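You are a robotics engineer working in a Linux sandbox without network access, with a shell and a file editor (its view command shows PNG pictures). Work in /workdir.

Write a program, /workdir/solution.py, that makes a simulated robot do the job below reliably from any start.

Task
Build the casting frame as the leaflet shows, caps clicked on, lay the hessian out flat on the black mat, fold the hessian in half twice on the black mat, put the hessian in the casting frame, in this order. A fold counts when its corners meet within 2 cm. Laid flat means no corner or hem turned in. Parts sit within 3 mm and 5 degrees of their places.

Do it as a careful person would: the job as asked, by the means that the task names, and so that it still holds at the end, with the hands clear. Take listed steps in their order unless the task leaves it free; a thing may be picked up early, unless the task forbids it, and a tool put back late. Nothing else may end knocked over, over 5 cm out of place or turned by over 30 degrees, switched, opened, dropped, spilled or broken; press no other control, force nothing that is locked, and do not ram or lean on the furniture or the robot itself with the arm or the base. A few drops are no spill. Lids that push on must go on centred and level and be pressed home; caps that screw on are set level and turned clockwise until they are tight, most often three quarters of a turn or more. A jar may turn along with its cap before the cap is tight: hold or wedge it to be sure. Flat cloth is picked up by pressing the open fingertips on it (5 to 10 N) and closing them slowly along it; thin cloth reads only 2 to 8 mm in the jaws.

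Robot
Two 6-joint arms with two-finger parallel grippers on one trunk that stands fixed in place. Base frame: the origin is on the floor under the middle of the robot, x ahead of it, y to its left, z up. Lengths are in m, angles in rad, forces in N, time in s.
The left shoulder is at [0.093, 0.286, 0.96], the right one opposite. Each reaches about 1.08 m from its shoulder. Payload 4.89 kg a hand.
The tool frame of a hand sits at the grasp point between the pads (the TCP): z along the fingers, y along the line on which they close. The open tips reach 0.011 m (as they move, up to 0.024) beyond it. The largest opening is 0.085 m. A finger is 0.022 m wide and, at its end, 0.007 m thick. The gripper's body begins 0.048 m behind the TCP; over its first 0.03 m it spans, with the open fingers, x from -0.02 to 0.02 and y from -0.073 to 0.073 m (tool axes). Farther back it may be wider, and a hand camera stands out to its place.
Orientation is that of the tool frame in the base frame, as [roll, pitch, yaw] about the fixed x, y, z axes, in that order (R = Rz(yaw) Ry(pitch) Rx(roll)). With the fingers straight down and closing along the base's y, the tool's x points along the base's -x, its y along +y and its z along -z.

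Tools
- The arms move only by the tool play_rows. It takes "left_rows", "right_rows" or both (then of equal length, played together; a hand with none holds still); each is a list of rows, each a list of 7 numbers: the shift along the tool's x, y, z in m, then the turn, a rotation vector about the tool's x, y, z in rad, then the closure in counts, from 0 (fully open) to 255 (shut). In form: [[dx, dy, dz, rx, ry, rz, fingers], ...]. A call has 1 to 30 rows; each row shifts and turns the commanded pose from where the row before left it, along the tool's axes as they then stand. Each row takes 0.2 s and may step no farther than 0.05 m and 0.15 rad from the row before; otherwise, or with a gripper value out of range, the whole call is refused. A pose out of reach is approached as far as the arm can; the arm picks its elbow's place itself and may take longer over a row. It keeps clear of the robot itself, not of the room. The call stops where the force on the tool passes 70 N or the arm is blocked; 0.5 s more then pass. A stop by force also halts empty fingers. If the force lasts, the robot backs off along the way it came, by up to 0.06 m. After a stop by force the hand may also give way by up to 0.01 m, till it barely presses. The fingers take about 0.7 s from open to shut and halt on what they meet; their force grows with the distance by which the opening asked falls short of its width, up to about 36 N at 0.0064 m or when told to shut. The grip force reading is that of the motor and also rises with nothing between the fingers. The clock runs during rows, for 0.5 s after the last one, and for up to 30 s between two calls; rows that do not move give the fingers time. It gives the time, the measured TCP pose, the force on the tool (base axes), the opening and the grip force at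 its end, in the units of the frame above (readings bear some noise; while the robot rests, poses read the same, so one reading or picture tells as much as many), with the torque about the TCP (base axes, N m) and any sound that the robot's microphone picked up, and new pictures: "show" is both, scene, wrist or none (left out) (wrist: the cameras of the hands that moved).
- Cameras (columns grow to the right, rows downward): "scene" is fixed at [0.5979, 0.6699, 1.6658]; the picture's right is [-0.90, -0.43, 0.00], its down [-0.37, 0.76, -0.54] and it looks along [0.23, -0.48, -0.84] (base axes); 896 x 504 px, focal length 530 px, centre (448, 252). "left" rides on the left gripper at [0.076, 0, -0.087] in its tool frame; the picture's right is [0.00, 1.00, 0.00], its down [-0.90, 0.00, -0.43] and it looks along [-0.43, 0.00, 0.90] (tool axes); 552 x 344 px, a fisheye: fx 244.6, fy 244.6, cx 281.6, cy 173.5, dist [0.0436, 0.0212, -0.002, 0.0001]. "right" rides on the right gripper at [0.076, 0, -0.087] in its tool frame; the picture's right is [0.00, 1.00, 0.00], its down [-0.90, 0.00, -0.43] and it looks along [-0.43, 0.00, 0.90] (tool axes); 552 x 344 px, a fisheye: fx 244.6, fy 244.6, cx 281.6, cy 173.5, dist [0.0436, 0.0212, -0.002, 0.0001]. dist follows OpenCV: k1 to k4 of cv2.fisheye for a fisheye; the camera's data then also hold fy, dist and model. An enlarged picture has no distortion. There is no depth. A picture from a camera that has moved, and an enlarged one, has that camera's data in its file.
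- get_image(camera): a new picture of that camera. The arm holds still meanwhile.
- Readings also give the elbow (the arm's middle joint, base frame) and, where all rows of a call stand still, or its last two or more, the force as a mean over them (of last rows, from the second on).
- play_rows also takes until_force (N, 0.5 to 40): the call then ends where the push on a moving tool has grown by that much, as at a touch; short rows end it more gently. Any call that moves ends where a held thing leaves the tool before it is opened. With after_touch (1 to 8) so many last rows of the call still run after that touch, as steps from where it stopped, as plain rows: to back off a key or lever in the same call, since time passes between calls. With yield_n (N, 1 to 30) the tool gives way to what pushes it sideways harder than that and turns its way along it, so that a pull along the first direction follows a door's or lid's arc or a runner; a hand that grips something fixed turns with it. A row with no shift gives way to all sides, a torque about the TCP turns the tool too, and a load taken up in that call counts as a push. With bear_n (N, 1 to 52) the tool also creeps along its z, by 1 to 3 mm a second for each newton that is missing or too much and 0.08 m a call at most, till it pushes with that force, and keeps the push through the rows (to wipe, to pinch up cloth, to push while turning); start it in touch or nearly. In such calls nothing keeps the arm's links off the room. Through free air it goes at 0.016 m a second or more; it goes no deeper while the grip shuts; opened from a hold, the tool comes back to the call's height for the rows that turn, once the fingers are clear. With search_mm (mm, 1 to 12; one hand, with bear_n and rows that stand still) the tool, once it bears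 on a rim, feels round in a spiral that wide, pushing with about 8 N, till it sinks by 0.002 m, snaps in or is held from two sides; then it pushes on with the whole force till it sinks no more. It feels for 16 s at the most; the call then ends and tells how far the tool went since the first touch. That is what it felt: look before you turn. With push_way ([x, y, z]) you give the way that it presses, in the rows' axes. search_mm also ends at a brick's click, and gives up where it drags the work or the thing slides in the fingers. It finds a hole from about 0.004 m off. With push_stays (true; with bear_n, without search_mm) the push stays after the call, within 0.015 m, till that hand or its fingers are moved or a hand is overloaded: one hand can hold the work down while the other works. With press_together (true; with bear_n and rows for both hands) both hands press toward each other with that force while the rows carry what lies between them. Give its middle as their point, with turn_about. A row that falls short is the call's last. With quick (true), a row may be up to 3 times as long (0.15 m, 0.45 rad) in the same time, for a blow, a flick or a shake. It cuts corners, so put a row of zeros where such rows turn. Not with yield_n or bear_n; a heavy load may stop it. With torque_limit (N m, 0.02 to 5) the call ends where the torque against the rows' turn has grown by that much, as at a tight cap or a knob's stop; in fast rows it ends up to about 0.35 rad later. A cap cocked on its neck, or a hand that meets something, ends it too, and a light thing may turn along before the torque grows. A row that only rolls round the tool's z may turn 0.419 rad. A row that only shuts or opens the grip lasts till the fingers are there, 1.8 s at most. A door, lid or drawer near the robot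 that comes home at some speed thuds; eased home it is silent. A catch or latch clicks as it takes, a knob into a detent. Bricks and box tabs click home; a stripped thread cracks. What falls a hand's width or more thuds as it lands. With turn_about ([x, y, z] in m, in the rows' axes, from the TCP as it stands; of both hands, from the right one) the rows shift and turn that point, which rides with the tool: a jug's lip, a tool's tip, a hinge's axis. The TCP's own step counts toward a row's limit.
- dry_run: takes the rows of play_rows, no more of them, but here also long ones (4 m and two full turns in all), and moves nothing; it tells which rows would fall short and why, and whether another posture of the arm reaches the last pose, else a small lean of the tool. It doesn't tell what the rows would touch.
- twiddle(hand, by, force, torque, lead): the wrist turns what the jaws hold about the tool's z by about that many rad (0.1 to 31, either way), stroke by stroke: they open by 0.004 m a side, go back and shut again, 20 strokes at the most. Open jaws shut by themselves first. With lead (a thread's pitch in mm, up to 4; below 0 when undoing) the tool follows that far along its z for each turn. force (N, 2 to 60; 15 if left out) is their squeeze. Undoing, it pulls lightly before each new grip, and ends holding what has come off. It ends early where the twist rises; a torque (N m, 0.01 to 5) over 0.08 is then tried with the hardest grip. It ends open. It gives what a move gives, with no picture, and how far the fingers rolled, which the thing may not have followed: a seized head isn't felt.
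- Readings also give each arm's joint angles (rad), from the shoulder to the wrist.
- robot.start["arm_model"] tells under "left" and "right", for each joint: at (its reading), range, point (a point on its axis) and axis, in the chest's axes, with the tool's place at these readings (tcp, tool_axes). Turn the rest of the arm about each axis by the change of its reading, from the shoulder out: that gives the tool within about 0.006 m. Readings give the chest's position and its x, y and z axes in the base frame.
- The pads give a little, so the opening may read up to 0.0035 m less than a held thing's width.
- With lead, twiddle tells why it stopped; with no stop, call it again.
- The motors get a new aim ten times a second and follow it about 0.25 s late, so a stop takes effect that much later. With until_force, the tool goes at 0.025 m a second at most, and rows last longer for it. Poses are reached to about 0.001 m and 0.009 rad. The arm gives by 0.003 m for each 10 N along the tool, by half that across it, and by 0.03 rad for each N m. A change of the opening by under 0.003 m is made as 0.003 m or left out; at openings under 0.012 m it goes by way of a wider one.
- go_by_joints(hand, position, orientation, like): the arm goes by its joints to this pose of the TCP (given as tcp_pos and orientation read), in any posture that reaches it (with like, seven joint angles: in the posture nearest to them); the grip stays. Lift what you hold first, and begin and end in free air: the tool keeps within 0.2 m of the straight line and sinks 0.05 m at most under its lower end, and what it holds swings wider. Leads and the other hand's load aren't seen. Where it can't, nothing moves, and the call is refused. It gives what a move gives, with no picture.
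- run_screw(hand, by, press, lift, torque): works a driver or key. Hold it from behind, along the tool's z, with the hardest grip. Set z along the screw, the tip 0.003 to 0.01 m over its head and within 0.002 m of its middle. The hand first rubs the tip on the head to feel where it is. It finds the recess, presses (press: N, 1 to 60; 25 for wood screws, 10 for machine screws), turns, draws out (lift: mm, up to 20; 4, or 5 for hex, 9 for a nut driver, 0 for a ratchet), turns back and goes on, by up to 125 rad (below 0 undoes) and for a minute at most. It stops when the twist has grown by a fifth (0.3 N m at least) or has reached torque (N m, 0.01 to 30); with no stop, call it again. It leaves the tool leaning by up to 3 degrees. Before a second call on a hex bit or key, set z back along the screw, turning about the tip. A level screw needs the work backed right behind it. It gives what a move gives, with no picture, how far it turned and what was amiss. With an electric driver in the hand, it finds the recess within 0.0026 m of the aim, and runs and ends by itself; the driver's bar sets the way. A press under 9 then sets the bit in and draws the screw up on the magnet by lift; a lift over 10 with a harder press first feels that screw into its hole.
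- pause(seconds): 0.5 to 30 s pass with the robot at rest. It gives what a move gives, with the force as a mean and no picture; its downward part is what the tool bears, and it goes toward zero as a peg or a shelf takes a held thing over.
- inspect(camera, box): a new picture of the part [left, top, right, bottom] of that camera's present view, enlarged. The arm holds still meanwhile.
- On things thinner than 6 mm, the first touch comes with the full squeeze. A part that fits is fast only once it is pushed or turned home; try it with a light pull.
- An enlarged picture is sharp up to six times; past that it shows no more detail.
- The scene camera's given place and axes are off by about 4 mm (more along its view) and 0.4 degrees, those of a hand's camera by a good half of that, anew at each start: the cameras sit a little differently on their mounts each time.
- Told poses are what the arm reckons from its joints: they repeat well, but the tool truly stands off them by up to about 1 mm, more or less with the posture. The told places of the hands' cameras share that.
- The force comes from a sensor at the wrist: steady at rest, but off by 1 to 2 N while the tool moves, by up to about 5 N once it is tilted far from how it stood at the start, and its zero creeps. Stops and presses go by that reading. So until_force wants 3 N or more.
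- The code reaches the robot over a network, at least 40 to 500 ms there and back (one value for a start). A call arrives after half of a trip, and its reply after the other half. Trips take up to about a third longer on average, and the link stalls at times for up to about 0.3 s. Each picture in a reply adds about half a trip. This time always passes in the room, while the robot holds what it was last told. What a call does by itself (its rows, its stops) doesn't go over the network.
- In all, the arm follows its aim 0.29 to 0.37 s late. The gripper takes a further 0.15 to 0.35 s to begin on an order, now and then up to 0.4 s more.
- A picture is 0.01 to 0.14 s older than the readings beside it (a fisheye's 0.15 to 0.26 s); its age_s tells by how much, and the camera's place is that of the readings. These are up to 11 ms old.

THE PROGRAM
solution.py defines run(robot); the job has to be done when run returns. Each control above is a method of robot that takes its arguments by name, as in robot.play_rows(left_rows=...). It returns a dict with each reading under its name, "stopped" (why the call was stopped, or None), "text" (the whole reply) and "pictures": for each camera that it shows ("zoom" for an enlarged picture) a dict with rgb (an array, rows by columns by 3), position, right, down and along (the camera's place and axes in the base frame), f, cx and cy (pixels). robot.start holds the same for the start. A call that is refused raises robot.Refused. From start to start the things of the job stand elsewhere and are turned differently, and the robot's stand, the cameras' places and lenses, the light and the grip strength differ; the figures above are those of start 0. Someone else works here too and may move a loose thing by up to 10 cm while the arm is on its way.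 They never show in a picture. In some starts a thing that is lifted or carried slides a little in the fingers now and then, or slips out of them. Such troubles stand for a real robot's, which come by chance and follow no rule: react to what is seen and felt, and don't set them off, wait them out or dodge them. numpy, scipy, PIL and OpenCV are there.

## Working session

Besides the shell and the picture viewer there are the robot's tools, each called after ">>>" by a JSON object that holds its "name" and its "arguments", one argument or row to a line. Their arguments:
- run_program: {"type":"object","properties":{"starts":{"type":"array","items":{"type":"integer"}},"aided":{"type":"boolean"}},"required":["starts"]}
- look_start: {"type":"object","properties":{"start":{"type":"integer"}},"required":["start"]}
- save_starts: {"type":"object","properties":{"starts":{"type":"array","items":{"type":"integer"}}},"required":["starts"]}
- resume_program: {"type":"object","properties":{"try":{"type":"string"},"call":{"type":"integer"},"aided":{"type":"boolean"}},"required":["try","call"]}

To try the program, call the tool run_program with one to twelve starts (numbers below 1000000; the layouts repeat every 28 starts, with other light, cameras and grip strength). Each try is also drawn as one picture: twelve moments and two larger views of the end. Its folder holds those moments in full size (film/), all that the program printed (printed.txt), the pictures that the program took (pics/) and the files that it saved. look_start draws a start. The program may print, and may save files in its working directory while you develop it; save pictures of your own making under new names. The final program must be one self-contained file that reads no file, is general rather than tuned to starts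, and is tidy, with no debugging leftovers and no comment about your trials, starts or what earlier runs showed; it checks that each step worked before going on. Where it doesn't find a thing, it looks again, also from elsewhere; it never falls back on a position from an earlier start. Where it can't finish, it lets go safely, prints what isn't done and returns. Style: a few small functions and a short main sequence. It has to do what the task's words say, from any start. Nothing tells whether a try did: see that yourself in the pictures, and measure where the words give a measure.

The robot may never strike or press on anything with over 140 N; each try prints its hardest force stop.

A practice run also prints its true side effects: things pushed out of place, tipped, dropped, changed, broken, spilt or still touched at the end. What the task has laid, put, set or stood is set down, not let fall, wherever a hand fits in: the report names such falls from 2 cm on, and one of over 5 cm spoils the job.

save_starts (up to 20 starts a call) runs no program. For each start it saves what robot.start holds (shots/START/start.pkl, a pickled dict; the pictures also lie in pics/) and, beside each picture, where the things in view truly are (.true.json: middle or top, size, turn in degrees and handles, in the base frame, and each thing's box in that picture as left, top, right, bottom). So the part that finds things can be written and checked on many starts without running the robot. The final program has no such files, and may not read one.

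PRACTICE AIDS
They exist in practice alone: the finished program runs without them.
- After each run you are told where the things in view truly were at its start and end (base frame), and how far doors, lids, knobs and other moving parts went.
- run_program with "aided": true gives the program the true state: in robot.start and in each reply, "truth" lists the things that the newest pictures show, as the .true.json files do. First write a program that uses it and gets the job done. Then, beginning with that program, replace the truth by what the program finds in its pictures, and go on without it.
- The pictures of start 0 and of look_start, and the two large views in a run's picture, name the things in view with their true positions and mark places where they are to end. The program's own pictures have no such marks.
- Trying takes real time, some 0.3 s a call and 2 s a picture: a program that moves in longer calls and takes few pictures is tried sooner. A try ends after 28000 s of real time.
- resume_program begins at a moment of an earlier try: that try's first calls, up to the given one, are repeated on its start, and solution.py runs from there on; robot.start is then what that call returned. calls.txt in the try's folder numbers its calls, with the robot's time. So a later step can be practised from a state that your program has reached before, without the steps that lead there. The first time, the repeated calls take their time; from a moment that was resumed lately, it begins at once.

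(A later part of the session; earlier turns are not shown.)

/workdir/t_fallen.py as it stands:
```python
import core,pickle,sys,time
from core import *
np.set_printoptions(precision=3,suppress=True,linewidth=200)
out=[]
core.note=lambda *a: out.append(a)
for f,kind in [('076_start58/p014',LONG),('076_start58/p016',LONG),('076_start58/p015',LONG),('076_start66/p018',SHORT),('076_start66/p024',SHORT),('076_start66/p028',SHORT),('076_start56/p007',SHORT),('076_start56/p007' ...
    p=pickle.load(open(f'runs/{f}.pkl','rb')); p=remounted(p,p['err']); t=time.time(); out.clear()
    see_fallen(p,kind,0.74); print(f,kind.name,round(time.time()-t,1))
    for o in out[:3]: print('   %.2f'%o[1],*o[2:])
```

```bash
cd /workdir && python3 t_fallen.py; cat lq.sh lf.sh lg.sh sh.py st.py; ls runs | tail -30; nproc
```

```text
076_start58/p014 long fence 1.9
   0.57 [  1.147  -0.076 154.876] [0.563 0.343 0.386 0.004 0.45  0.479] [ 0.111 -0.123  5.497]
   0.50 [ 1.048  0.328 89.364] [0.539 0.073 0.329 0.4   0.293 0.353] [ 0.543 -0.361  4.387]
   0.44 [   1.216   -0.178 -178.472] [-0.003  0.067  0.286  0.455 -0.009  0.798] [-0.142 -0.297  4.35 ]
076_start58/p016 long fence 1.9
   0.51 [  1.103  -0.399 119.866] [-0.115  0.108  0.276  0.004  0.356  0.001] [-0.211 -0.29   4.394]
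   0.42 [ 1.054 -0.409 97.278] [-0.003  0.063  0.715 -0.015  0.455  0.009] [ 0.079 -0.05   5.201]
   0.37 [  1.033   0.01  -87.742] [0.212 0.088 0.285 0.284 0.405 0.469] [ 0.102 -0.23   4.999]
076_start58/p015 long fence 1.8
   0.48 [  0.918   0.131 137.351] [0.05  0.402 0.256 0.185 0.338 0.343] [ 0.077 -0.046  4.298]
   0.47 [   0.878    0.077 -175.682] [-0.014  0.087 -0.298  0.687  1.259 -0.278] [ 0.081 -0.049  4.336]
   0.41 [   1.034    0.    -153.939] [-0.02   0.037  0.113  0.468 -0.022  0.376] [ 0.118 -0.251  4.95 ]
076_start66/p018 short fence 1.9
   0.80 [ 0.963  0.066 92.569] [0.532 0.75  0.851 0.663 0.779 0.476] [ 0.076 -0.187  5.534]
   0.37 [   1.266    0.595 -104.811] [ 0.058  0.047  0.245 -0.023  0.21  -0.026] [-0.512  0.226  2.664]
   0.35 [  1.129  -0.121 130.051] [ 0.088 -0.032  0.185  0.011  0.258 -0.014] [-0.184 -0.248  4.276]
076_start66/p024 short fence 1.7
   0.88 [ 0.963  0.066 92.61 ] [0.529 0.703 0.844 0.621 0.805 0.455] [ 0.077 -0.187  5.537]
   0.36 [  1.274   0.602 -98.683] [-0.057  0.061 -0.19  -0.005  0.343 -0.018] [-0.453  0.247  2.719]
   0.35 [  1.134  -0.13  131.652] [ 0.054 -0.034  0.253  0.014  0.219  0.013] [-0.167 -0.237  4.299]
076_start66/p028 short fence 2.0
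   0.99 [ 0.963  0.067 92.709] [0.699 1.026 1.259 0.737 1.164 0.549] [ 0.079 -0.182  5.541]
   0.44 [ 0.91  -0.19  36.648] [ 0.091 -0.     0.218 -0.336  0.393  0.846] [-0.206 -0.226  4.507]
   0.34 [   0.599    0.213 -125.631] [-0.005  0.048 -0.426  0.17   0.381  0.17 ] [-0.138  0.203  3.978]
076_start56/p007 short fence 2.0
   0.47 [  1.22   -0.202 -97.958] [ 0.05  -0.01   0.007 -0.392  0.022  0.706] [-0.271 -0.235  4.118]
   0.36 [  1.102  -0.126 129.901] [0.133 0.033 0.246 0.02  0.249 0.022] [-0.237 -0.228  4.271]
   0.36 [   1.301   -0.172 -157.195] [-0.039  0.028  0.02   0.051 -0.039 -0.208] [ 0.07 -0.14  4.09]
076_start56/p007 long fence 1.9
   0.43 [  1.141   0.081 -48.831] [0.008 0.091 0.253 0.279 0.279 0.282] [-0.221 -0.259  4.145]
   0.42 [ 1.206 -0.187 93.332] [0.004 0.063 0.252 0.011 0.389 0.021] [-0.24  -0.216  4.197]
   0.41 [ 0.994 -0.006 90.271] [ 0.128  0.84   0.22  -0.115  0.369 -0.166] [ 0.055 -0.189  5.5  ]
#!/bin/bash
./lg.sh $1 "$2" 400 | sed -E 's/F\[[^]]*\] T\[[^]]*\]//g; s/^\[([0-9]*) (p[0-9]*) [0-9]*s\]/\1 \2/' | cut -c1-${3:-150}
#!/bin/bash
./lg.sh $1 "$2" 400 | sed -E 's/T\[[^]]*\]//g; s/^\[([0-9]*) (p[0-9]*) [0-9]*s\]/\1 \2/' | cut -c1-${3:-170}
#!/bin/bash
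# lg.sh run pattern [width]
for d in runs/$1*; do echo == $d; grep -E "$2" $d/log.txt | sed 's/array//g; s/np.float64//g; s/  */ /g; s/\[ /[/g; s/ \]/]/g; s/, / /g' | cut -c1-${3:-200}; done
import sys,pickle,glob,os
from tile import *
d=sorted(glob.glob('runs/*'))
run=[x for x in d if os.path.basename(x).startswith(sys.argv[1])][-1]
cols=int(sys.argv[2]); w=int(sys.argv[3]); names=sys.argv[4:]
fs=[]
for n in names: fs+=sorted(glob.glob(f'{run}/{n}.pkl'),key=os.path.getmtime)
ims=[pickle.load(open(f,'rb'))['rgb'][...,::-1] for f in fs]
cv2.imwrite('v/a.jpg',tile(ims,cols,w,[os.path.basename(f)[:-4] for f in fs]))
import re,glob,sys,numpy as np
num=lambda s:[float(x) for x in re.findall(r'-?\d+\.\d*(?:e-?\d+)?',s)]
for d in sorted(glob.glob(f'runs/{sys.argv[1]}*')):
    L=open(d+'/log.txt').read().split('\n'); out=[]; seq=[]
    for l in L:
        if ' frame [' in l:
            v=num(l.split('frame')[1]); print(d[5:],'F err %.1f %.1f z %.1f yaw %.2f'%((v[0]-.77)*1e3,(v[1]-.305)*1e3,(v[2]-.759)*1e3,v[3]),np.round(v[4:10],1))
        if ' down L' in l:
            v=num(l.split(' down L')[1]); seq.append(v)
        elif seq and 'jiggled' not in l and 'heard' not in l:
            v=seq[-1]; h=v[-4:]
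            out.append('%s(%+.1f %+.1f %+.1f|%s)'%('c' if h[2]>0.81 else 'F',(v[0]-h[0])*1e3,(v[1]-h[1])*1e3,v[3]-h[3],','.join('%d'%round((s[2]-h[2])*1e3) for s in seq))); seq=[]
    print('   ',' '.join(out[:9]))
068_start49
068_start50
068_start51
068_start52
068_start53
069_start48
069_start49
069_start50
069_start51
069_start52
069_start53
070_start49
071_start48
072_start49
073_start49
074_start49
075_start48
076_start56
076_start57
076_start58
076_start59
076_start60
076_start61
076_start62
076_start63
076_start64
076_start65
076_start66
076_start67
077_start64
2
```

```bash
cd /workdir && cat runs/076_start64/log.txt | cut -c1-260 | sed -n 1,60p; echo; cat runs/077_start64/log.txt | cut -c1-240; cat solution.py
```

```text
[13 p6 17s] frame [0.7681 0.3064 0.7583 0.1342] [-1.6495 -0.3163 -5.8676 -1.4694  2.1678  1.6582] 0.0005
[17 p8 28s] fence [  0.9515   0.3321 -87.6323] [  0.9484   0.3636   0.7768 -87.6284   0.       0.    ] 0.0260
[20 p8 33s] gripped L[0.9501 0.3639 0.777 ][-87.6   0.1  -0.1] F[-0.4, 0.3, 0.7] T[-0.05, -0.03, 0.03] w=0.018
[23 p9 39s] in hand [-1.133   0.7115 -9.6808] [0.3081 0.234  0.     1.0473 0.     0.5687] 0.0180 [([0.77, 0.212, 0.849], 3), ([1.026, 0.291, 0.758], 0)]
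[28 p9 45s] down L[0.7369 0.2121 0.7966][0.4 0.6 0.1] F[-3.6, -0.7, 2.7] T[0.06, -0.44, 0.0] w=0.018 [0.7374 0.2129 0.7953 0.1342]
[32 p10 50s] placed [-4.7435  0.4177  0.3124] [1.2299 0.7635 0.1126 0.9947 0.222  0.2867] [([0.771, 0.212, 0.776], 0), ([1.026, 0.291, 0.758], 0)]
[36 p12 58s] fence [  1.0237   0.2926 -91.1581] [  1.0203   0.3233   0.7771 -91.1344  11.9976  -0.2376] 0.0305
[39 p12 64s] gripped L[1.0213 0.3243 0.7775][-91.   13.   -0.3] F[-0.2, -1.4, 2.7] T[0.17, -0.05, 0.02] w=0.018
[42 p13 69s] in hand [-0.4945  0.7551 -4.5276] [0.3848 0.2568 0.     0.9331 0.     0.521 ] 0.0180 [([0.771, 0.212, 0.776], 0), ([0.77, 0.4, 0.85], 1)]
[47 p13 76s] down L[0.7364 0.3989 0.7951][0.1 0.2 0.1] F[0.5, -4.2, 0.3] T[0.1, 0.09, -0.06] w=0.018 [0.7364 0.3997 0.7953 0.1342]
[51 p14 82s] placed [ 0.2223 -0.3772 -0.0075] [0.8628 0.6764 0.527  0.4164 0.1391 0.3812] [([0.771, 0.212, 0.776], 0), ([0.77, 0.399, 0.776], 0)]
[55 p16 90s] fence [  0.9835   0.0252 -87.4008] [  0.9769   0.0413   0.7778 -87.4484  21.9782   0.9794] 0.0337
[58 p16 95s] gripped L[0.9771 0.0426 0.777 ][-87.4  21.6   0.9] F[-0.1, -0.3, 0.5] T[-0.02, 0.0, -0.02] w=0.018
[61 p17 101s] in hand [ 1.014  -1.7605  4.5926] [0.1861 0.4926 0.     1.265  0.     1.0535] 0.0180 [([0.66, 0.304, 0.849], 0), ([1.03, 0.02, 0.758], 0)]
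[66 p17 108s] down L[0.6607 0.3241 0.8123][-89.8   0.    1.2] F[5.7, -0.7, -9.0] T[0.25, -0.06, -0.16] w=0.018 [  0.6593   0.3242   0.7953 -89.8658]
[67 p17 112s] jiggled L[0.6605 0.3248 0.8075][-89.9   0.   -0.9] F[7.2, 0.7, 3.2] T[0.37, -0.07, -0.02] w=0.018
[68 p17 113s] down L[0.6606 0.3248 0.8072][-89.9   0.1  -0.6] F[3.1, -1.5, 0.4] T[0.19, -0.02, 0.01] w=0.018 [  0.6593   0.3242   0.7953 -89.8658]
[69 p17 116s] jiggled L[0.6605 0.3246 0.8071][-89.8   0.1  -0.3] F[10.5, 2.2, 3.0] T[-0.01, -0.1, 0.01] w=0.018
[70 p17 118s] down L[0.6606 0.3246 0.807 ][-89.9   0.1  -0.3] F[0.9, -0.6, 1.1] T[0.08, 0.01, 0.04] w=0.018 [  0.6593   0.3242   0.7953 -89.8658]
[71 p17 121s] jiggled L[0.6606 0.3245 0.8069][-89.9   0.4  -0.2] F[0.7, -0.5, 4.6] T[0.13, -0.07, -0.01] w=0.018
[72 p17 122s] down L[0.6605 0.3245 0.8069][-89.9   0.4  -0.1] F[0.3, -0.8, 0.7] T[0.15, -0.02, -0.01] w=0.018 [  0.6593   0.3242   0.7953 -89.8658]
[73 p17 126s] jiggled L[0.6605 0.3243 0.8068][-89.8  -0.    0.4] F[6.1, 0.1, 1.9] T[-0.02, -0.17, 0.03] w=0.018
[74 p17 127s] down L[0.6605 0.3243 0.8067][-89.8   0.1   0.4] F[3.6, 0.3, 1.0] T[-0.07, -0.09, -0.01] w=0.018 [  0.6593   0.3242   0.7953 -89.8658]
[75 p17 128s]    * {'stopped': 'stopped in row 2 (left hand): the held thing left the tool; the commanded pose is now the measured one', 'stopped in row 2 (left hand)': 'the held thing left the tool; the commanded pose is now the measured one'}
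[77 p17 133s] set down L[0.9767 0.0439 0.7622][-87.4  21.3   0.9] F[-0.6, -1.4, 1.5] T[0.08, -0.07, 0.01] w=0.0
[83 p19 145s] fence [  1.0279   0.0225 -89.7594] [  1.0182   0.0822   0.7783 -89.6867  29.9996   0.164 ] 0.0357
[86 p19 150s] gripped L[1.019  0.0824 0.7829][-90.   30.2   0.1] F[-2.1, 0.1, 4.7] T[0.05, -0.15, -0.08] w=0.018
[90 p19 156s] set down L[0.9363 0.3669 0.7855][-90.1  -0.2   0.2] F[-0.9, -0.3, 2.0] T[0.07, -0.13, -0.01] w=0.018
[96 p21 167s] fence [  0.9349   0.3063 -90.1522] [  0.9336   0.3226   0.7768 -90.155    0.      -0.    ] 0.0260
[99 p21 172s] gripped L[0.9346 0.3232 0.7768][-90.1  -0.2   0. ] F[-0.4, 0.0, 0.3] T[0.02, -0.06, 0.03] w=0.018
[102 p22 176s] in hand [ 1.0227 -1.5594  3.8903] [0.2063 0.4856 0.     1.2712 0.     0.9337] 0.0180 [([0.658, 0.305, 0.792], 8), ([0.659, 0.305, 0.847], 3)]
[107 p22 181s] down L[0.6606 0.3236 0.8361][-89.7  -0.    0.2] F[-2.1, -0.4, 2.7] T[-0.02, -0.01, 0.04] w=0.018 [  0.6593   0.3242   0.7953 -89.8658]
[108 p22 184s] jiggled L[0.6599 0.3238 0.8363][-89.8   0.4   0. ] F[1.6, -2.3, 5.7] T[-0.07, -0.04, 0.01] w=0.018
[109 p22 185s] down L[0.6598 0.3239 0.8364][-89.8   0.6   0. ] F[0.4, -0.1, 2.2] T[-0.07, 0.01, 0.02] w=0.018 [  0.6593   0.3242   0.7953 -89.8658]
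[110 p22 189s] jiggled L[0.6597 0.3248 0.8366][-89.8  -0.2  -0.2] F[1.2, -2.6, 4.8] T[-0.03, -0.05, -0.02] w=0.018
[111 p22 190s] down L[0.6599 0.3248 0.8366][-89.8  -0.4  -0.2] F[-0.2, -1.1, 1.5] T[0.03, -0.02, 0.01] w=0.018 [  0.6593   0.3242   0.7953 -89.8658]
[112 p22 194s] jiggled L[0.6588 0.3238 0.8365][-90.2   0.3  -0.1] F[1.6, -1.3, 5.3] T[-0.29, -0.17, 0.05] w=0.018
[113 p22 195s] down L[0.6587 0.3238 0.8365][-90.3   0.1  -0.1] F[-0.1, -0.7, 1.1] T[0.02, -0.13, 0.01] w=0.018 [  0.6593   0.3242   0.7953 -89.8658]
[114 p22 199s] jiggled L[0.6598 0.3244 0.8366][-89.6   0.2   0.1] F[1.6, -2.2, 4.6] T[-0.08, -0.13, 0.06] w=0.018
[115 p22 200s] down L[0.6593 0.3243 0.8367][-89.6   0.    0. ] F[0.8, -0.6, 1.2] T[-0.04, -0.04, 0.03] w=0.018 [  0.6593   0.3242   0.7953 -89.8658]
[118 p22 206s] set down L[0.9349 0.324  0.7653][-90.1  -0.2  -0.6] F[0.1, 1.1, 4.4] T[-0.41, 0.0, 0.01] w=0.018
[124 p24 217s] fence [  0.9341   0.3076 -90.0901] [  0.9331   0.3249   0.7768 -90.1622   0.      -0.    ] 0.0260
[127 p24 221s] gripped L[0.9342 0.3247 0.777 ][-89.9  -0.1  -0. ] F[-0.4, -0.3, 1.3] T[0.0, -0.06, 0.0] w=0.018
[130 p25 226s] in hand [ 0.2599 -1.3266  5.8376] [0.2073 0.4388 0.     1.2521 0.     0.8462] 0.0180 [([0.657, 0.305, 0.791], 9), ([0.66, 0.305, 0.85], 0)]
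[135 p25 231s] down L[0.6568 0.3236 0.8314][-89.8  -0.8   0.2] F[0.0, -1.0, 1.4] T[-0.03, -0.1, 0.0] w=0.018 [  0.6594   0.3234   0.7953 -89.8658]
[136 p25 236s] jiggled L[0.6587 0.3223 0.8313][-89.8   0.    0.2] F[0.9, -2.3, 4.7] T[0.04, -0.05, 0.02] w=0.018
[137 p25 237s] down L[0.6587 0.3223 0.8313][-89.8   0.1   0.2] F[0.2, -0.6, 1.8] T[0.04, -0.03, -0.03] w=0.018 [  0.6594   0.3234   0.7953 -89.8658]
[138 p25 241s] jiggled L[0.6594 0.324  0.8315][-89.8  -0.3  -0. ] F[-0.1, -2.7, 5.1] T[0.28, -0.11, -0.01] w=0.018
[139 p25 242s] down L[0.6593 0.324  0.8315][-89.8  -0.2  -0. ] F[-0.3, -1.2, 0.9] T[0.08, -0.14, 0.0] w=0.018 [  0.6594   0.3234   0.7953 -89.8658]
[140 p25 246s] jiggled L[0.6594 0.3231 0.8311][-89.8   0.    0.1] F[1.2, -2.4, 5.3] T[0.11, -0.07, -0.01] w=0.018
[141 p25 247s] down L[0.6595 0.3232 0.8311][-89.9  -0.   -0. ] F[-0.5, -1.1, 2.8] T[0.08, -0.01, 0.01] w=0.018 [  0.6594   0.3234   0.7953 -89.8658]
[142 p25 252s] jiggled L[0.6591 0.3237 0.8315][-89.9   0.2   0. ] F[1.1, -1.8, 5.5] T[0.09, -0.06, -0.02] w=0.018
[143 p25 253s] down L[0.6592 0.3236 0.8315][-89.9  -0.   -0. ] F[0.2, -0.4, 2.5] T[0.01, -0.08, -0.02] w=0.018 [  0.6594   0.3234   0.7953 -89.8658]
[146 p25 259s] set down L[0.9343 0.3257 0.7649][-89.9   0.2  -0.7] F[0.9, 0.7, 5.2] T[-0.37, 0.01, 0.03] w=0.018
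[152 p27 269s] fence [  0.9337   0.3095 -89.8515] [  0.9326   0.3252   0.7768 -89.8533   0.       0.    ] 0.0260
[155 p27 273s] gripped L[0.9336 0.3265 0.7768][-89.5  -0.2  -0. ] F[0.1, 0.3, 0.0] T[-0.05, 0.01, 0.02] w=0.018
[158 p28 277s] in hand [ 0.4392 -1.3307  3.0218] [0.2115 0.2501 0.     1.2453 0.     1.0803] 0.0180 [([0.654, 0.305, 0.786], 6), ([0.66, 0.305, 0.85], 0)]
[163 p28 282s] down L[0.6599 0.3237 0.8406][-89.9  -0.2  -0.3] F[-0.1, 0.1, 0.4] T[-0.02, 0.01, 0.01] w=0.018 [  0.6593   0.3236   0.7953 -89.8658]
[164 p28 287s] jiggled L[0.6608 0.323  0.8404][-89.8   0.2  -0.3] F[0.4, -2.5, 4.3] T[0.04, -0.1, 0.03] w=0.018
[165 p28 288s] down L[0.661  0.323  0.8404][-89.8   0.1  -0.3] F[-0.8, -0.6, 1.3] T[-0.03, -0.13, 0.0] w=0.018 [  0.6593   0.3236   0.7953 -89.8658]

[0 p0 72s] start L[0.6587 0.3242 0.8392][-89.9   0.2   0.1] F[0.0, -0.2, -0.4] T[0.05, 0.0, 0.01] w=0.018
[2 p1 75s] z L[0.6593 0.3243 0.8321][-89.4  -0.3   0.1] F[0.3, -0.2, -0.3] T[0.03, 0.05, 0.01] w=0.018 [([0.66, 0.305, 0.813], 0)]
[4 p2 77s] z L[0.6585 0.3242 0.8296][-90.2   0.   -0.1] F[0.2, -0.6, 0.3] T[0.08, 0.03, 0.01] w=0.018 [([0.659, 0.305, 0.811], 0)]
[6 p3 79s] z L[0.6583 0.3242 0.8287][-89.7   0.   -0.1] F[0.2, -0.5, -0.1] T[0.08, 0.04, 0.02] w=0.018 [([0.659, 0.305, 0.81], 0)]
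[8 p4 80s] z L[0.6593 0.3243 0.8255][-90.2   0.   -0.1] F[-0.5, 0.0, -0.6] T[-0.01, -0.07, 0.0] w=0.018 [([0.66, 0.305, 0.806], 0)]
[10 p5 82s] z L[0.6594 0.324  0.8241][-89.7   0.   -0.1] F[-0.7, -0.4, -0.5] T[0.05, -0.1, 0.0] w=0.018 [([0.66, 0.305, 0.805], 0)]
[12 p6 84s] z L[0.6584 0.3241 0.823 ][-90.2  -0.    0. ] F[-0.2, -0.4, 1.4] T[-0.27, -0.08, 0.04] w=0.018 [([0.659, 0.305, 0.804], 0)]
[14 p7 86s] z L[0.6584 0.3241 0.8228][-90.1   0.1  -0. ] F[-1.9, 0.7, 7.3] T[-0.25, -0.08, -0.22] w=0.018 [([0.659, 0.305, 0.804], 0)]
[16 p8 88s] z L[0.6585 0.3241 0.8227][-90.    0.3   0.1] F[-5.1, 1.1, 18.5] T[-0.31, -0.05, -0.15] w=0.018 [([0.659, 0.305, 0.804], 0)]
[18 p9 91s] z L[0.6607 0.324  0.8094][-89.6   0.   -0.4] F[6.5, -1.5, -0.4] T[-0.01, -0.09, -0.32] w=0.018 [([0.661, 0.305, 0.793], 5)]
[20 p10 93s] z L[0.6605 0.3239 0.8102][-89.7  -0.1   0.4] F[13.9, -3.0, -6.7] T[-0.08, -0.19, -0.03] w=0.018 [([0.661, 0.305, 0.794], 4)]
import sys; sys.path.insert(0,'/workdir')
from x import *
def run(robot):
    g,L,R,F,mat=resume(robot,'076')
    L.opening=0.0
    s=L.pose; note('start',L)
    for z in np.arange(0.832,0.812,-0.002):
        L.go(pose(s,z,s[3]),step=0.002,still=3); g.robot.get_image(camera='scene')
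        note('z',L,[(t['centre'],t['tilt']) for t in truth('short fence')][:1])
```

```bash
cd /workdir && python3 st.py 076; cat shots/0/*.true.json 2>/dev/null | head -c 3000; ls shots
```

```text
076_start56 F err 0.0 -1.5 z 0.8 yaw -0.08 [-1.2 -1.2  3.2 -1.3 -0.1  0.4]
    F(-0.3 +0.5 -0.0|44,0) F(+0.1 +0.3 -0.1|0) F(+0.5 -0.7 +0.3|2) F(+758.9 +363.6 -90.1|807) F(-0.1 -0.3 -0.0|-1) c(+0.1 -0.8 -0.0|-1) c(-0.3 -0.7 -0.0|-2) c(+0.1 -0.6 -0.0|-1) c(+0.1 -1.3 -0.1|0)
076_start57 F err -0.6 1.3 z 0.2 yaw -0.05 [-1.  -1.7 -7.3 -6.   1.3  0.9]
    F(-0.7 -0.1 +0.1|43,0) F(-1.4 -0.9 +0.1|45,-1) F(+1.0 -0.1 -0.2|-1) F(+0.3 -1.5 -0.0|39,3,3,4,3) F(+719.7 -306.2 -96.3|1646)
076_start58 F err -0.4 -0.6 z 0.3 yaw -0.01 [-1.2 -2.9  2.5 -2.6 -0.   0.4]
    F(-0.6 +0.6 -0.1|1)
076_start59 F err -1.1 0.4 z 0.2 yaw 0.05 [-1.5 -0.1 -2.7 -4.3 -1.7  0.1]
    F(-0.6 -0.7 -0.0|43,-1) F(+0.3 -0.1 +0.1|0) F(+1.3 +0.0 -0.1|26,-1) F(+777.8 +465.3 -90.2|777) F(+0.5 -0.1 -0.0|9,6,4,2) c(+1.3 -1.0 +0.1|-3) c(+1.1 -0.7 -0.2|-3) c(+1.2 -0.9 +0.0|-2) c(+1.2 +0.1 -0.1|-4)
076_start60 F err -1.0 1.5 z 0.1 yaw -0.25 [ 1.9 -2.6 -1.9 -5.6 -2.3 -0.7]
    F(+0.8 -0.3 -0.1|41,-3) F(-0.4 -0.4 -0.1|43,-2) F(+1.1 +0.6 +0.0|17,6,1) F(+897.8 +435.6 -90.2|784) F(+0.5 -0.1 +0.0|8,1) c(+1.5 -0.3 -0.4|-3) c(+0.9 -0.5 +0.1|-3) c(-0.6 -0.1 -0.0|15,16,16,16,15) F(+696.7 +485.8 -90.3|745)
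076_start61 F err -0.7 -0.8 z 0.2 yaw -0.35 [ 0.6  0.6 -4.3 -1.3  1.2  1.1]
    F(+0.7 +0.3 +0.2|-1) F(+0.1 +0.3 +0.0|-1) F(+0.6 +0.6 +0.0|0) F(+937.9 +223.0 -90.1|771) F(+0.3 +0.6 +0.1|-1) c(+1.2 +0.2 +0.0|-4) c(+0.0 +0.1 +0.0|-4) c(+1.1 -0.8 -0.0|2) c(+0.1 -0.6 +0.1|-4)
076_start62 F err -0.2 -0.4 z 0.6 yaw 0.24 [ 1.2 -0.3 -3.3 -1.4  0.6  1. ]
    F(-0.4 +0.4 -0.1|43,-1) F(-0.1 +0.4 -0.0|0) F(+0.8 -0.2 +0.1|0) F(+0.1 -1.4 -0.0|29,1) c(-0.2 -1.3 -0.1|0) c(+0.3 -1.8 -0.2|0) c(-0.4 -0.5 -0.1|0) c(+0.4 +0.2 +0.0|0)
076_start63 F err 0.4 0.2 z 0.6 yaw 0.01 [-2.6 -2.2 -3.7 -1.1  4.2  0.2]
    F(-0.1 -0.1 -0.0|-1) F(+0.1 -0.3 -0.1|0) F(+1.0 +0.0 +0.2|1) F(+849.2 +344.3 -89.9|772) F(-0.3 -0.2 -0.0|9,8,8,8,8) F(+769.9 +250.9 -89.6|744)
076_start64 F err -1.9 1.4 z -0.7 yaw 0.13 [-1.6 -0.3 -5.9 -1.5  2.2  1.7]
    F(-0.5 -0.8 +0.3|1) F(+0.0 -0.8 -0.0|0) F(+1.2 +0.1 +0.1|17,12,12,12,11) F(+896.7 +113.9 -87.4|752) F(+866.3 +496.9 -90.1|796) F(+1344.9 +324.0 -90.1|826,826,827,826,827,755) F(+1304.3 +315.7 -89.9|801,801,802,801,802,735) F(+924.5 +416.6 -89.5|861,860,861,861,861,794) F(+1193.6 +496.6 -90.4|830,830,830,830,830,764)
076_start65 F err -1.5 0.4 z -0.2 yaw 0.33 [-0.8 -1.8 -6.  -1.2 -0.7  0.8]
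    F(-0.6 -0.4 +0.1|43,-1) F(-0.1 -0.1 -0.2|0) F(+1.1 +0.7 +0.1|23,15,15,15,15) F(+1001.5 +16.1 -94.5|774) F(+815.5 +376.0 -89.8|763) F(-0.3 -0.2 -0.0|41,41,41,41,41) F(+925.3 +272.4 -89.2|790) F(+1437.3 +104.2 -94.9|916,917,917,911,910,846) F(+926.0 +314.2 -94.6|829,826,825,825,825,760)
076_start66 F err 0.6 1.0 z 0.2 yaw 0.00 [ 0.4 -2.9  2.7 -1.8  3.6  0.9]
    F(-0.8 -0.8 +0.3|0) F(+0.2 -0.3 -0.0|-1) F(+939.3 +436.2 -90.2|810) F(+0.1 -0.7 -0.3|-1)
076_start67 F err 0.9 0.2 z 0.3 yaw 0.17 [-0.6 -2.3 -6.7 -4.1  2.9  1.1]
    F(-0.4 -0.2 -0.1|-1) F(+0.8 -0.4 +0.0|17,-2) F(+0.4 -0.2 -0.1|0) F(-0.8 -0.5 +0.0|27,1) c(-1.0 -1.3 -0.1|11,0) c(-0.6 -1.6 -0.0|7,-2) c(-1.1 -1.6 +0.1|0) c(-0.6 -1.3 -0.0|0)
0
1
10
11
12
13
14
15
16
17
18
19
2
20
21
22
23
24
25
26
27
28
29
3
30
31
32
33
34
35
36
37
38
39
4
5
6
7
8
9
```

```bash
cd /workdir && python3 - <<'E'
import json,glob,numpy as np,collections
d=collections.defaultdict(list)
for s in range(28):
    f=glob.glob(f'shots/{s}/**/*scene*.true.json',recursive=True)[0]
    j=json.load(open(f)); j=j if isinstance(j,list) else j.get('things',j)
    row=collections.defaultdict(list)
    for t in j:
        if 'fence' in t['name'] or 'cap' in t['name']: row[t['name']].append([*np.round(t['centre'][:2],3),t.get('yaw',t.get('turn'))])
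    if s<8: print(s,{k:np.array(v).tolist() for k,v in row.items()})
    for k,v in row.items(): d[k]+=v
for k,v in d.items(): v=np.array(v,float); print(k,v.min(0),v.max(0))
print([t for t in j if 'fence' in t['name']][0])
E
grep -h -E "LOST|left the tool" runs/076_start{58,66,60}/log.txt | cut -c1-400 | head; ls runs/076_start58
```

```text
0 {'long fence': [[0.94, 0.295, -88.0], [1.006, 0.27, -85.0]], 'short fence': [[0.992, 0.01, -90.0], [1.041, 0.014, -89.0]], 'pin cap': [[0.69, 0.499, 3.0], [0.764, 0.481, -34.0], [0.719, 0.451, 1.0], [0.882, 0.496, -22.0]]}
1 {'long fence': [[0.947, 0.317, -89.0], [1.003, 0.32, -91.0]], 'short fence': [[0.977, 0.056, -92.0], [1.025, 0.028, -92.0]], 'pin cap': [[0.654, 0.462, 1.0], [0.71, 0.489, 7.0], [0.808, 0.453, 16.0], [0.947, 0.47, -6.0]]}
2 {'long fence': [[0.936, 0.335, -96.0], [1.018, 0.332, -93.0]], 'short fence': [[0.979, 0.015, -86.0], [1.033, 0.025, -94.0]], 'pin cap': [[0.642, 0.46, -31.0], [0.733, 0.477, 5.0], [0.804, 0.496, 8.0], [0.852, 0.492, -10.0]]}
3 {'long fence': [[0.944, 0.293, -92.0], [1.025, 0.327, -75.0]], 'short fence': [[0.984, 0.016, -93.0], [1.044, 0.019, -88.0]], 'pin cap': [[0.723, 0.47, 18.0], [0.687, 0.496, 1.0], [0.924, 0.457, 5.0], [0.872, 0.49, 31.0]]}
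4 {'long fence': [[0.937, 0.266, -89.0], [1.011, 0.34, -80.0]], 'short fence': [[0.994, 0.053, -89.0], [1.046, 0.035, -92.0]], 'pin cap': [[0.717, 0.454, 26.0], [0.734, 0.499, -10.0], [0.688, 0.491, -3.0], [0.872, 0.452, 25.0]]}
5 {'long fence': [[0.934, 0.347, -86.0], [0.993, 0.315, -97.0]], 'short fence': [[0.987, 0.051, -88.0], [1.03, 0.02, -90.0]], 'pin cap': [[0.646, 0.475, -5.0], [0.774, 0.486, -21.0], [0.706, 0.49, 7.0], [0.828, 0.503, -2.0]]}
6 {'long fence': [[0.948, 0.293, -88.0], [1.025, 0.312, -103.0]], 'short fence': [[0.981, 0.041, -92.0], [1.03, 0.056, -93.0]], 'pin cap': [[0.62, 0.449, 13.0], [0.749, 0.456, -32.0], [0.746, 0.497, 23.0], [0.942, 0.473, 10.0]]}
7 {'long fence': [[0.943, 0.278, -85.0], [0.998, 0.296, -86.0]], 'short fence': [[0.982, 0.015, -92.0], [1.03, 0.02, -90.0]], 'pin cap': [[0.642, 0.486, -10.0], [0.697, 0.462, -15.0], [0.921, 0.476, 12.0], [0.74, 0.494, -4.0]]}
long fence [   0.928    0.266 -103.   ] [  1.039   0.347 -75.   ]
short fence [ 9.75e-01  6.00e-03 -9.80e+01] [ 1.049e+00  7.000e-02 -8.500e+01]
pin cap [  0.62    0.444 -36.   ] [ 0.963  0.508 38.   ]
{'name': 'long fence', 'centre': [0.953, 0.309, 0.758], 'size': [0.248, 0.018, 0.036], 'yaw': -93.0, 'tilt': 0, 'foot_top_z': [0.74, 0.776], 'box': [305, 256, 389, 341]}
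[40 p12 78s]    * {'stopped': 'stopped in row 3 (left hand): the held thing left the tool; the commanded pose is now the measured one', 'stopped in row 3 (left hand)': 'the held thing left the tool; the commanded pose is now the measured one'}
[42 p13 82s] LOST [{'name': 'long fence', 'centre': [0.771, 0.211, 0.776], 'size': [0.248, 0.018, 0.036], 'yaw': 0.0, 'tilt': 0, 'foot_top_z': [0.758, 0.794]}, {'name': 'long fence', 'centre': [1.051, 0.329, 0.749], 'size': [0.248, 0.018, 0.036], 'yaw': -90.0, 'tilt': 90, 'foot_top_z': [0.74, 0.758]}]
[56 p16 86s]    * {'stopped': 'stopped in row 4 (left hand): the held thing left the tool; the commanded pose is now the measured one', 'stopped in row 4 (left hand)': 'the held thing left the tool; the commanded pose is now the measured one'}
[57 p16 87s]    * {'stopped': 'stopped in row 3 (left hand): the held thing left the tool; the commanded pose is now the measured one', 'stopped in row 3 (left hand)': 'the held thing left the tool; the commanded pose is now the measured one'}
[59 p17 90s] LOST [{'name': 'short fence', 'centre': [0.962, 0.065, 0.75], 'size': [0.218, 0.018, 0.036], 'yaw': -87.0, 'tilt': 94, 'foot_top_z': [0.74, 0.76]}, {'name': 'short fence', 'centre': [1.031, 0.02, 0.758], 'size': [0.218, 0.018, 0.036], 'yaw': -89.0, 'tilt': 0, 'foot_top_z': [0.74, 0.776]}]
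[85 p20 136s]    * {'stopped': 'stopped in row 4 (left hand): the held thing left the tool; the commanded pose is now the measured one', 'stopped in row 4 (left hand)': 'the held thing left the tool; the commanded pose is now the measured one'}
calls.txt
film
film.png
log.txt
p001.pkl
p002.pkl
p003.pkl
p004.pkl
p005.pkl
p006.pkl
p007.pkl
p008.pkl
p009.pkl
p010.pkl
p011.pkl
p012.pkl
p013.pkl
p014.pkl
p015.pkl
p016.pkl
p017.pkl
p018.pkl
pics
printed.txt
solution.py
state.pk
```

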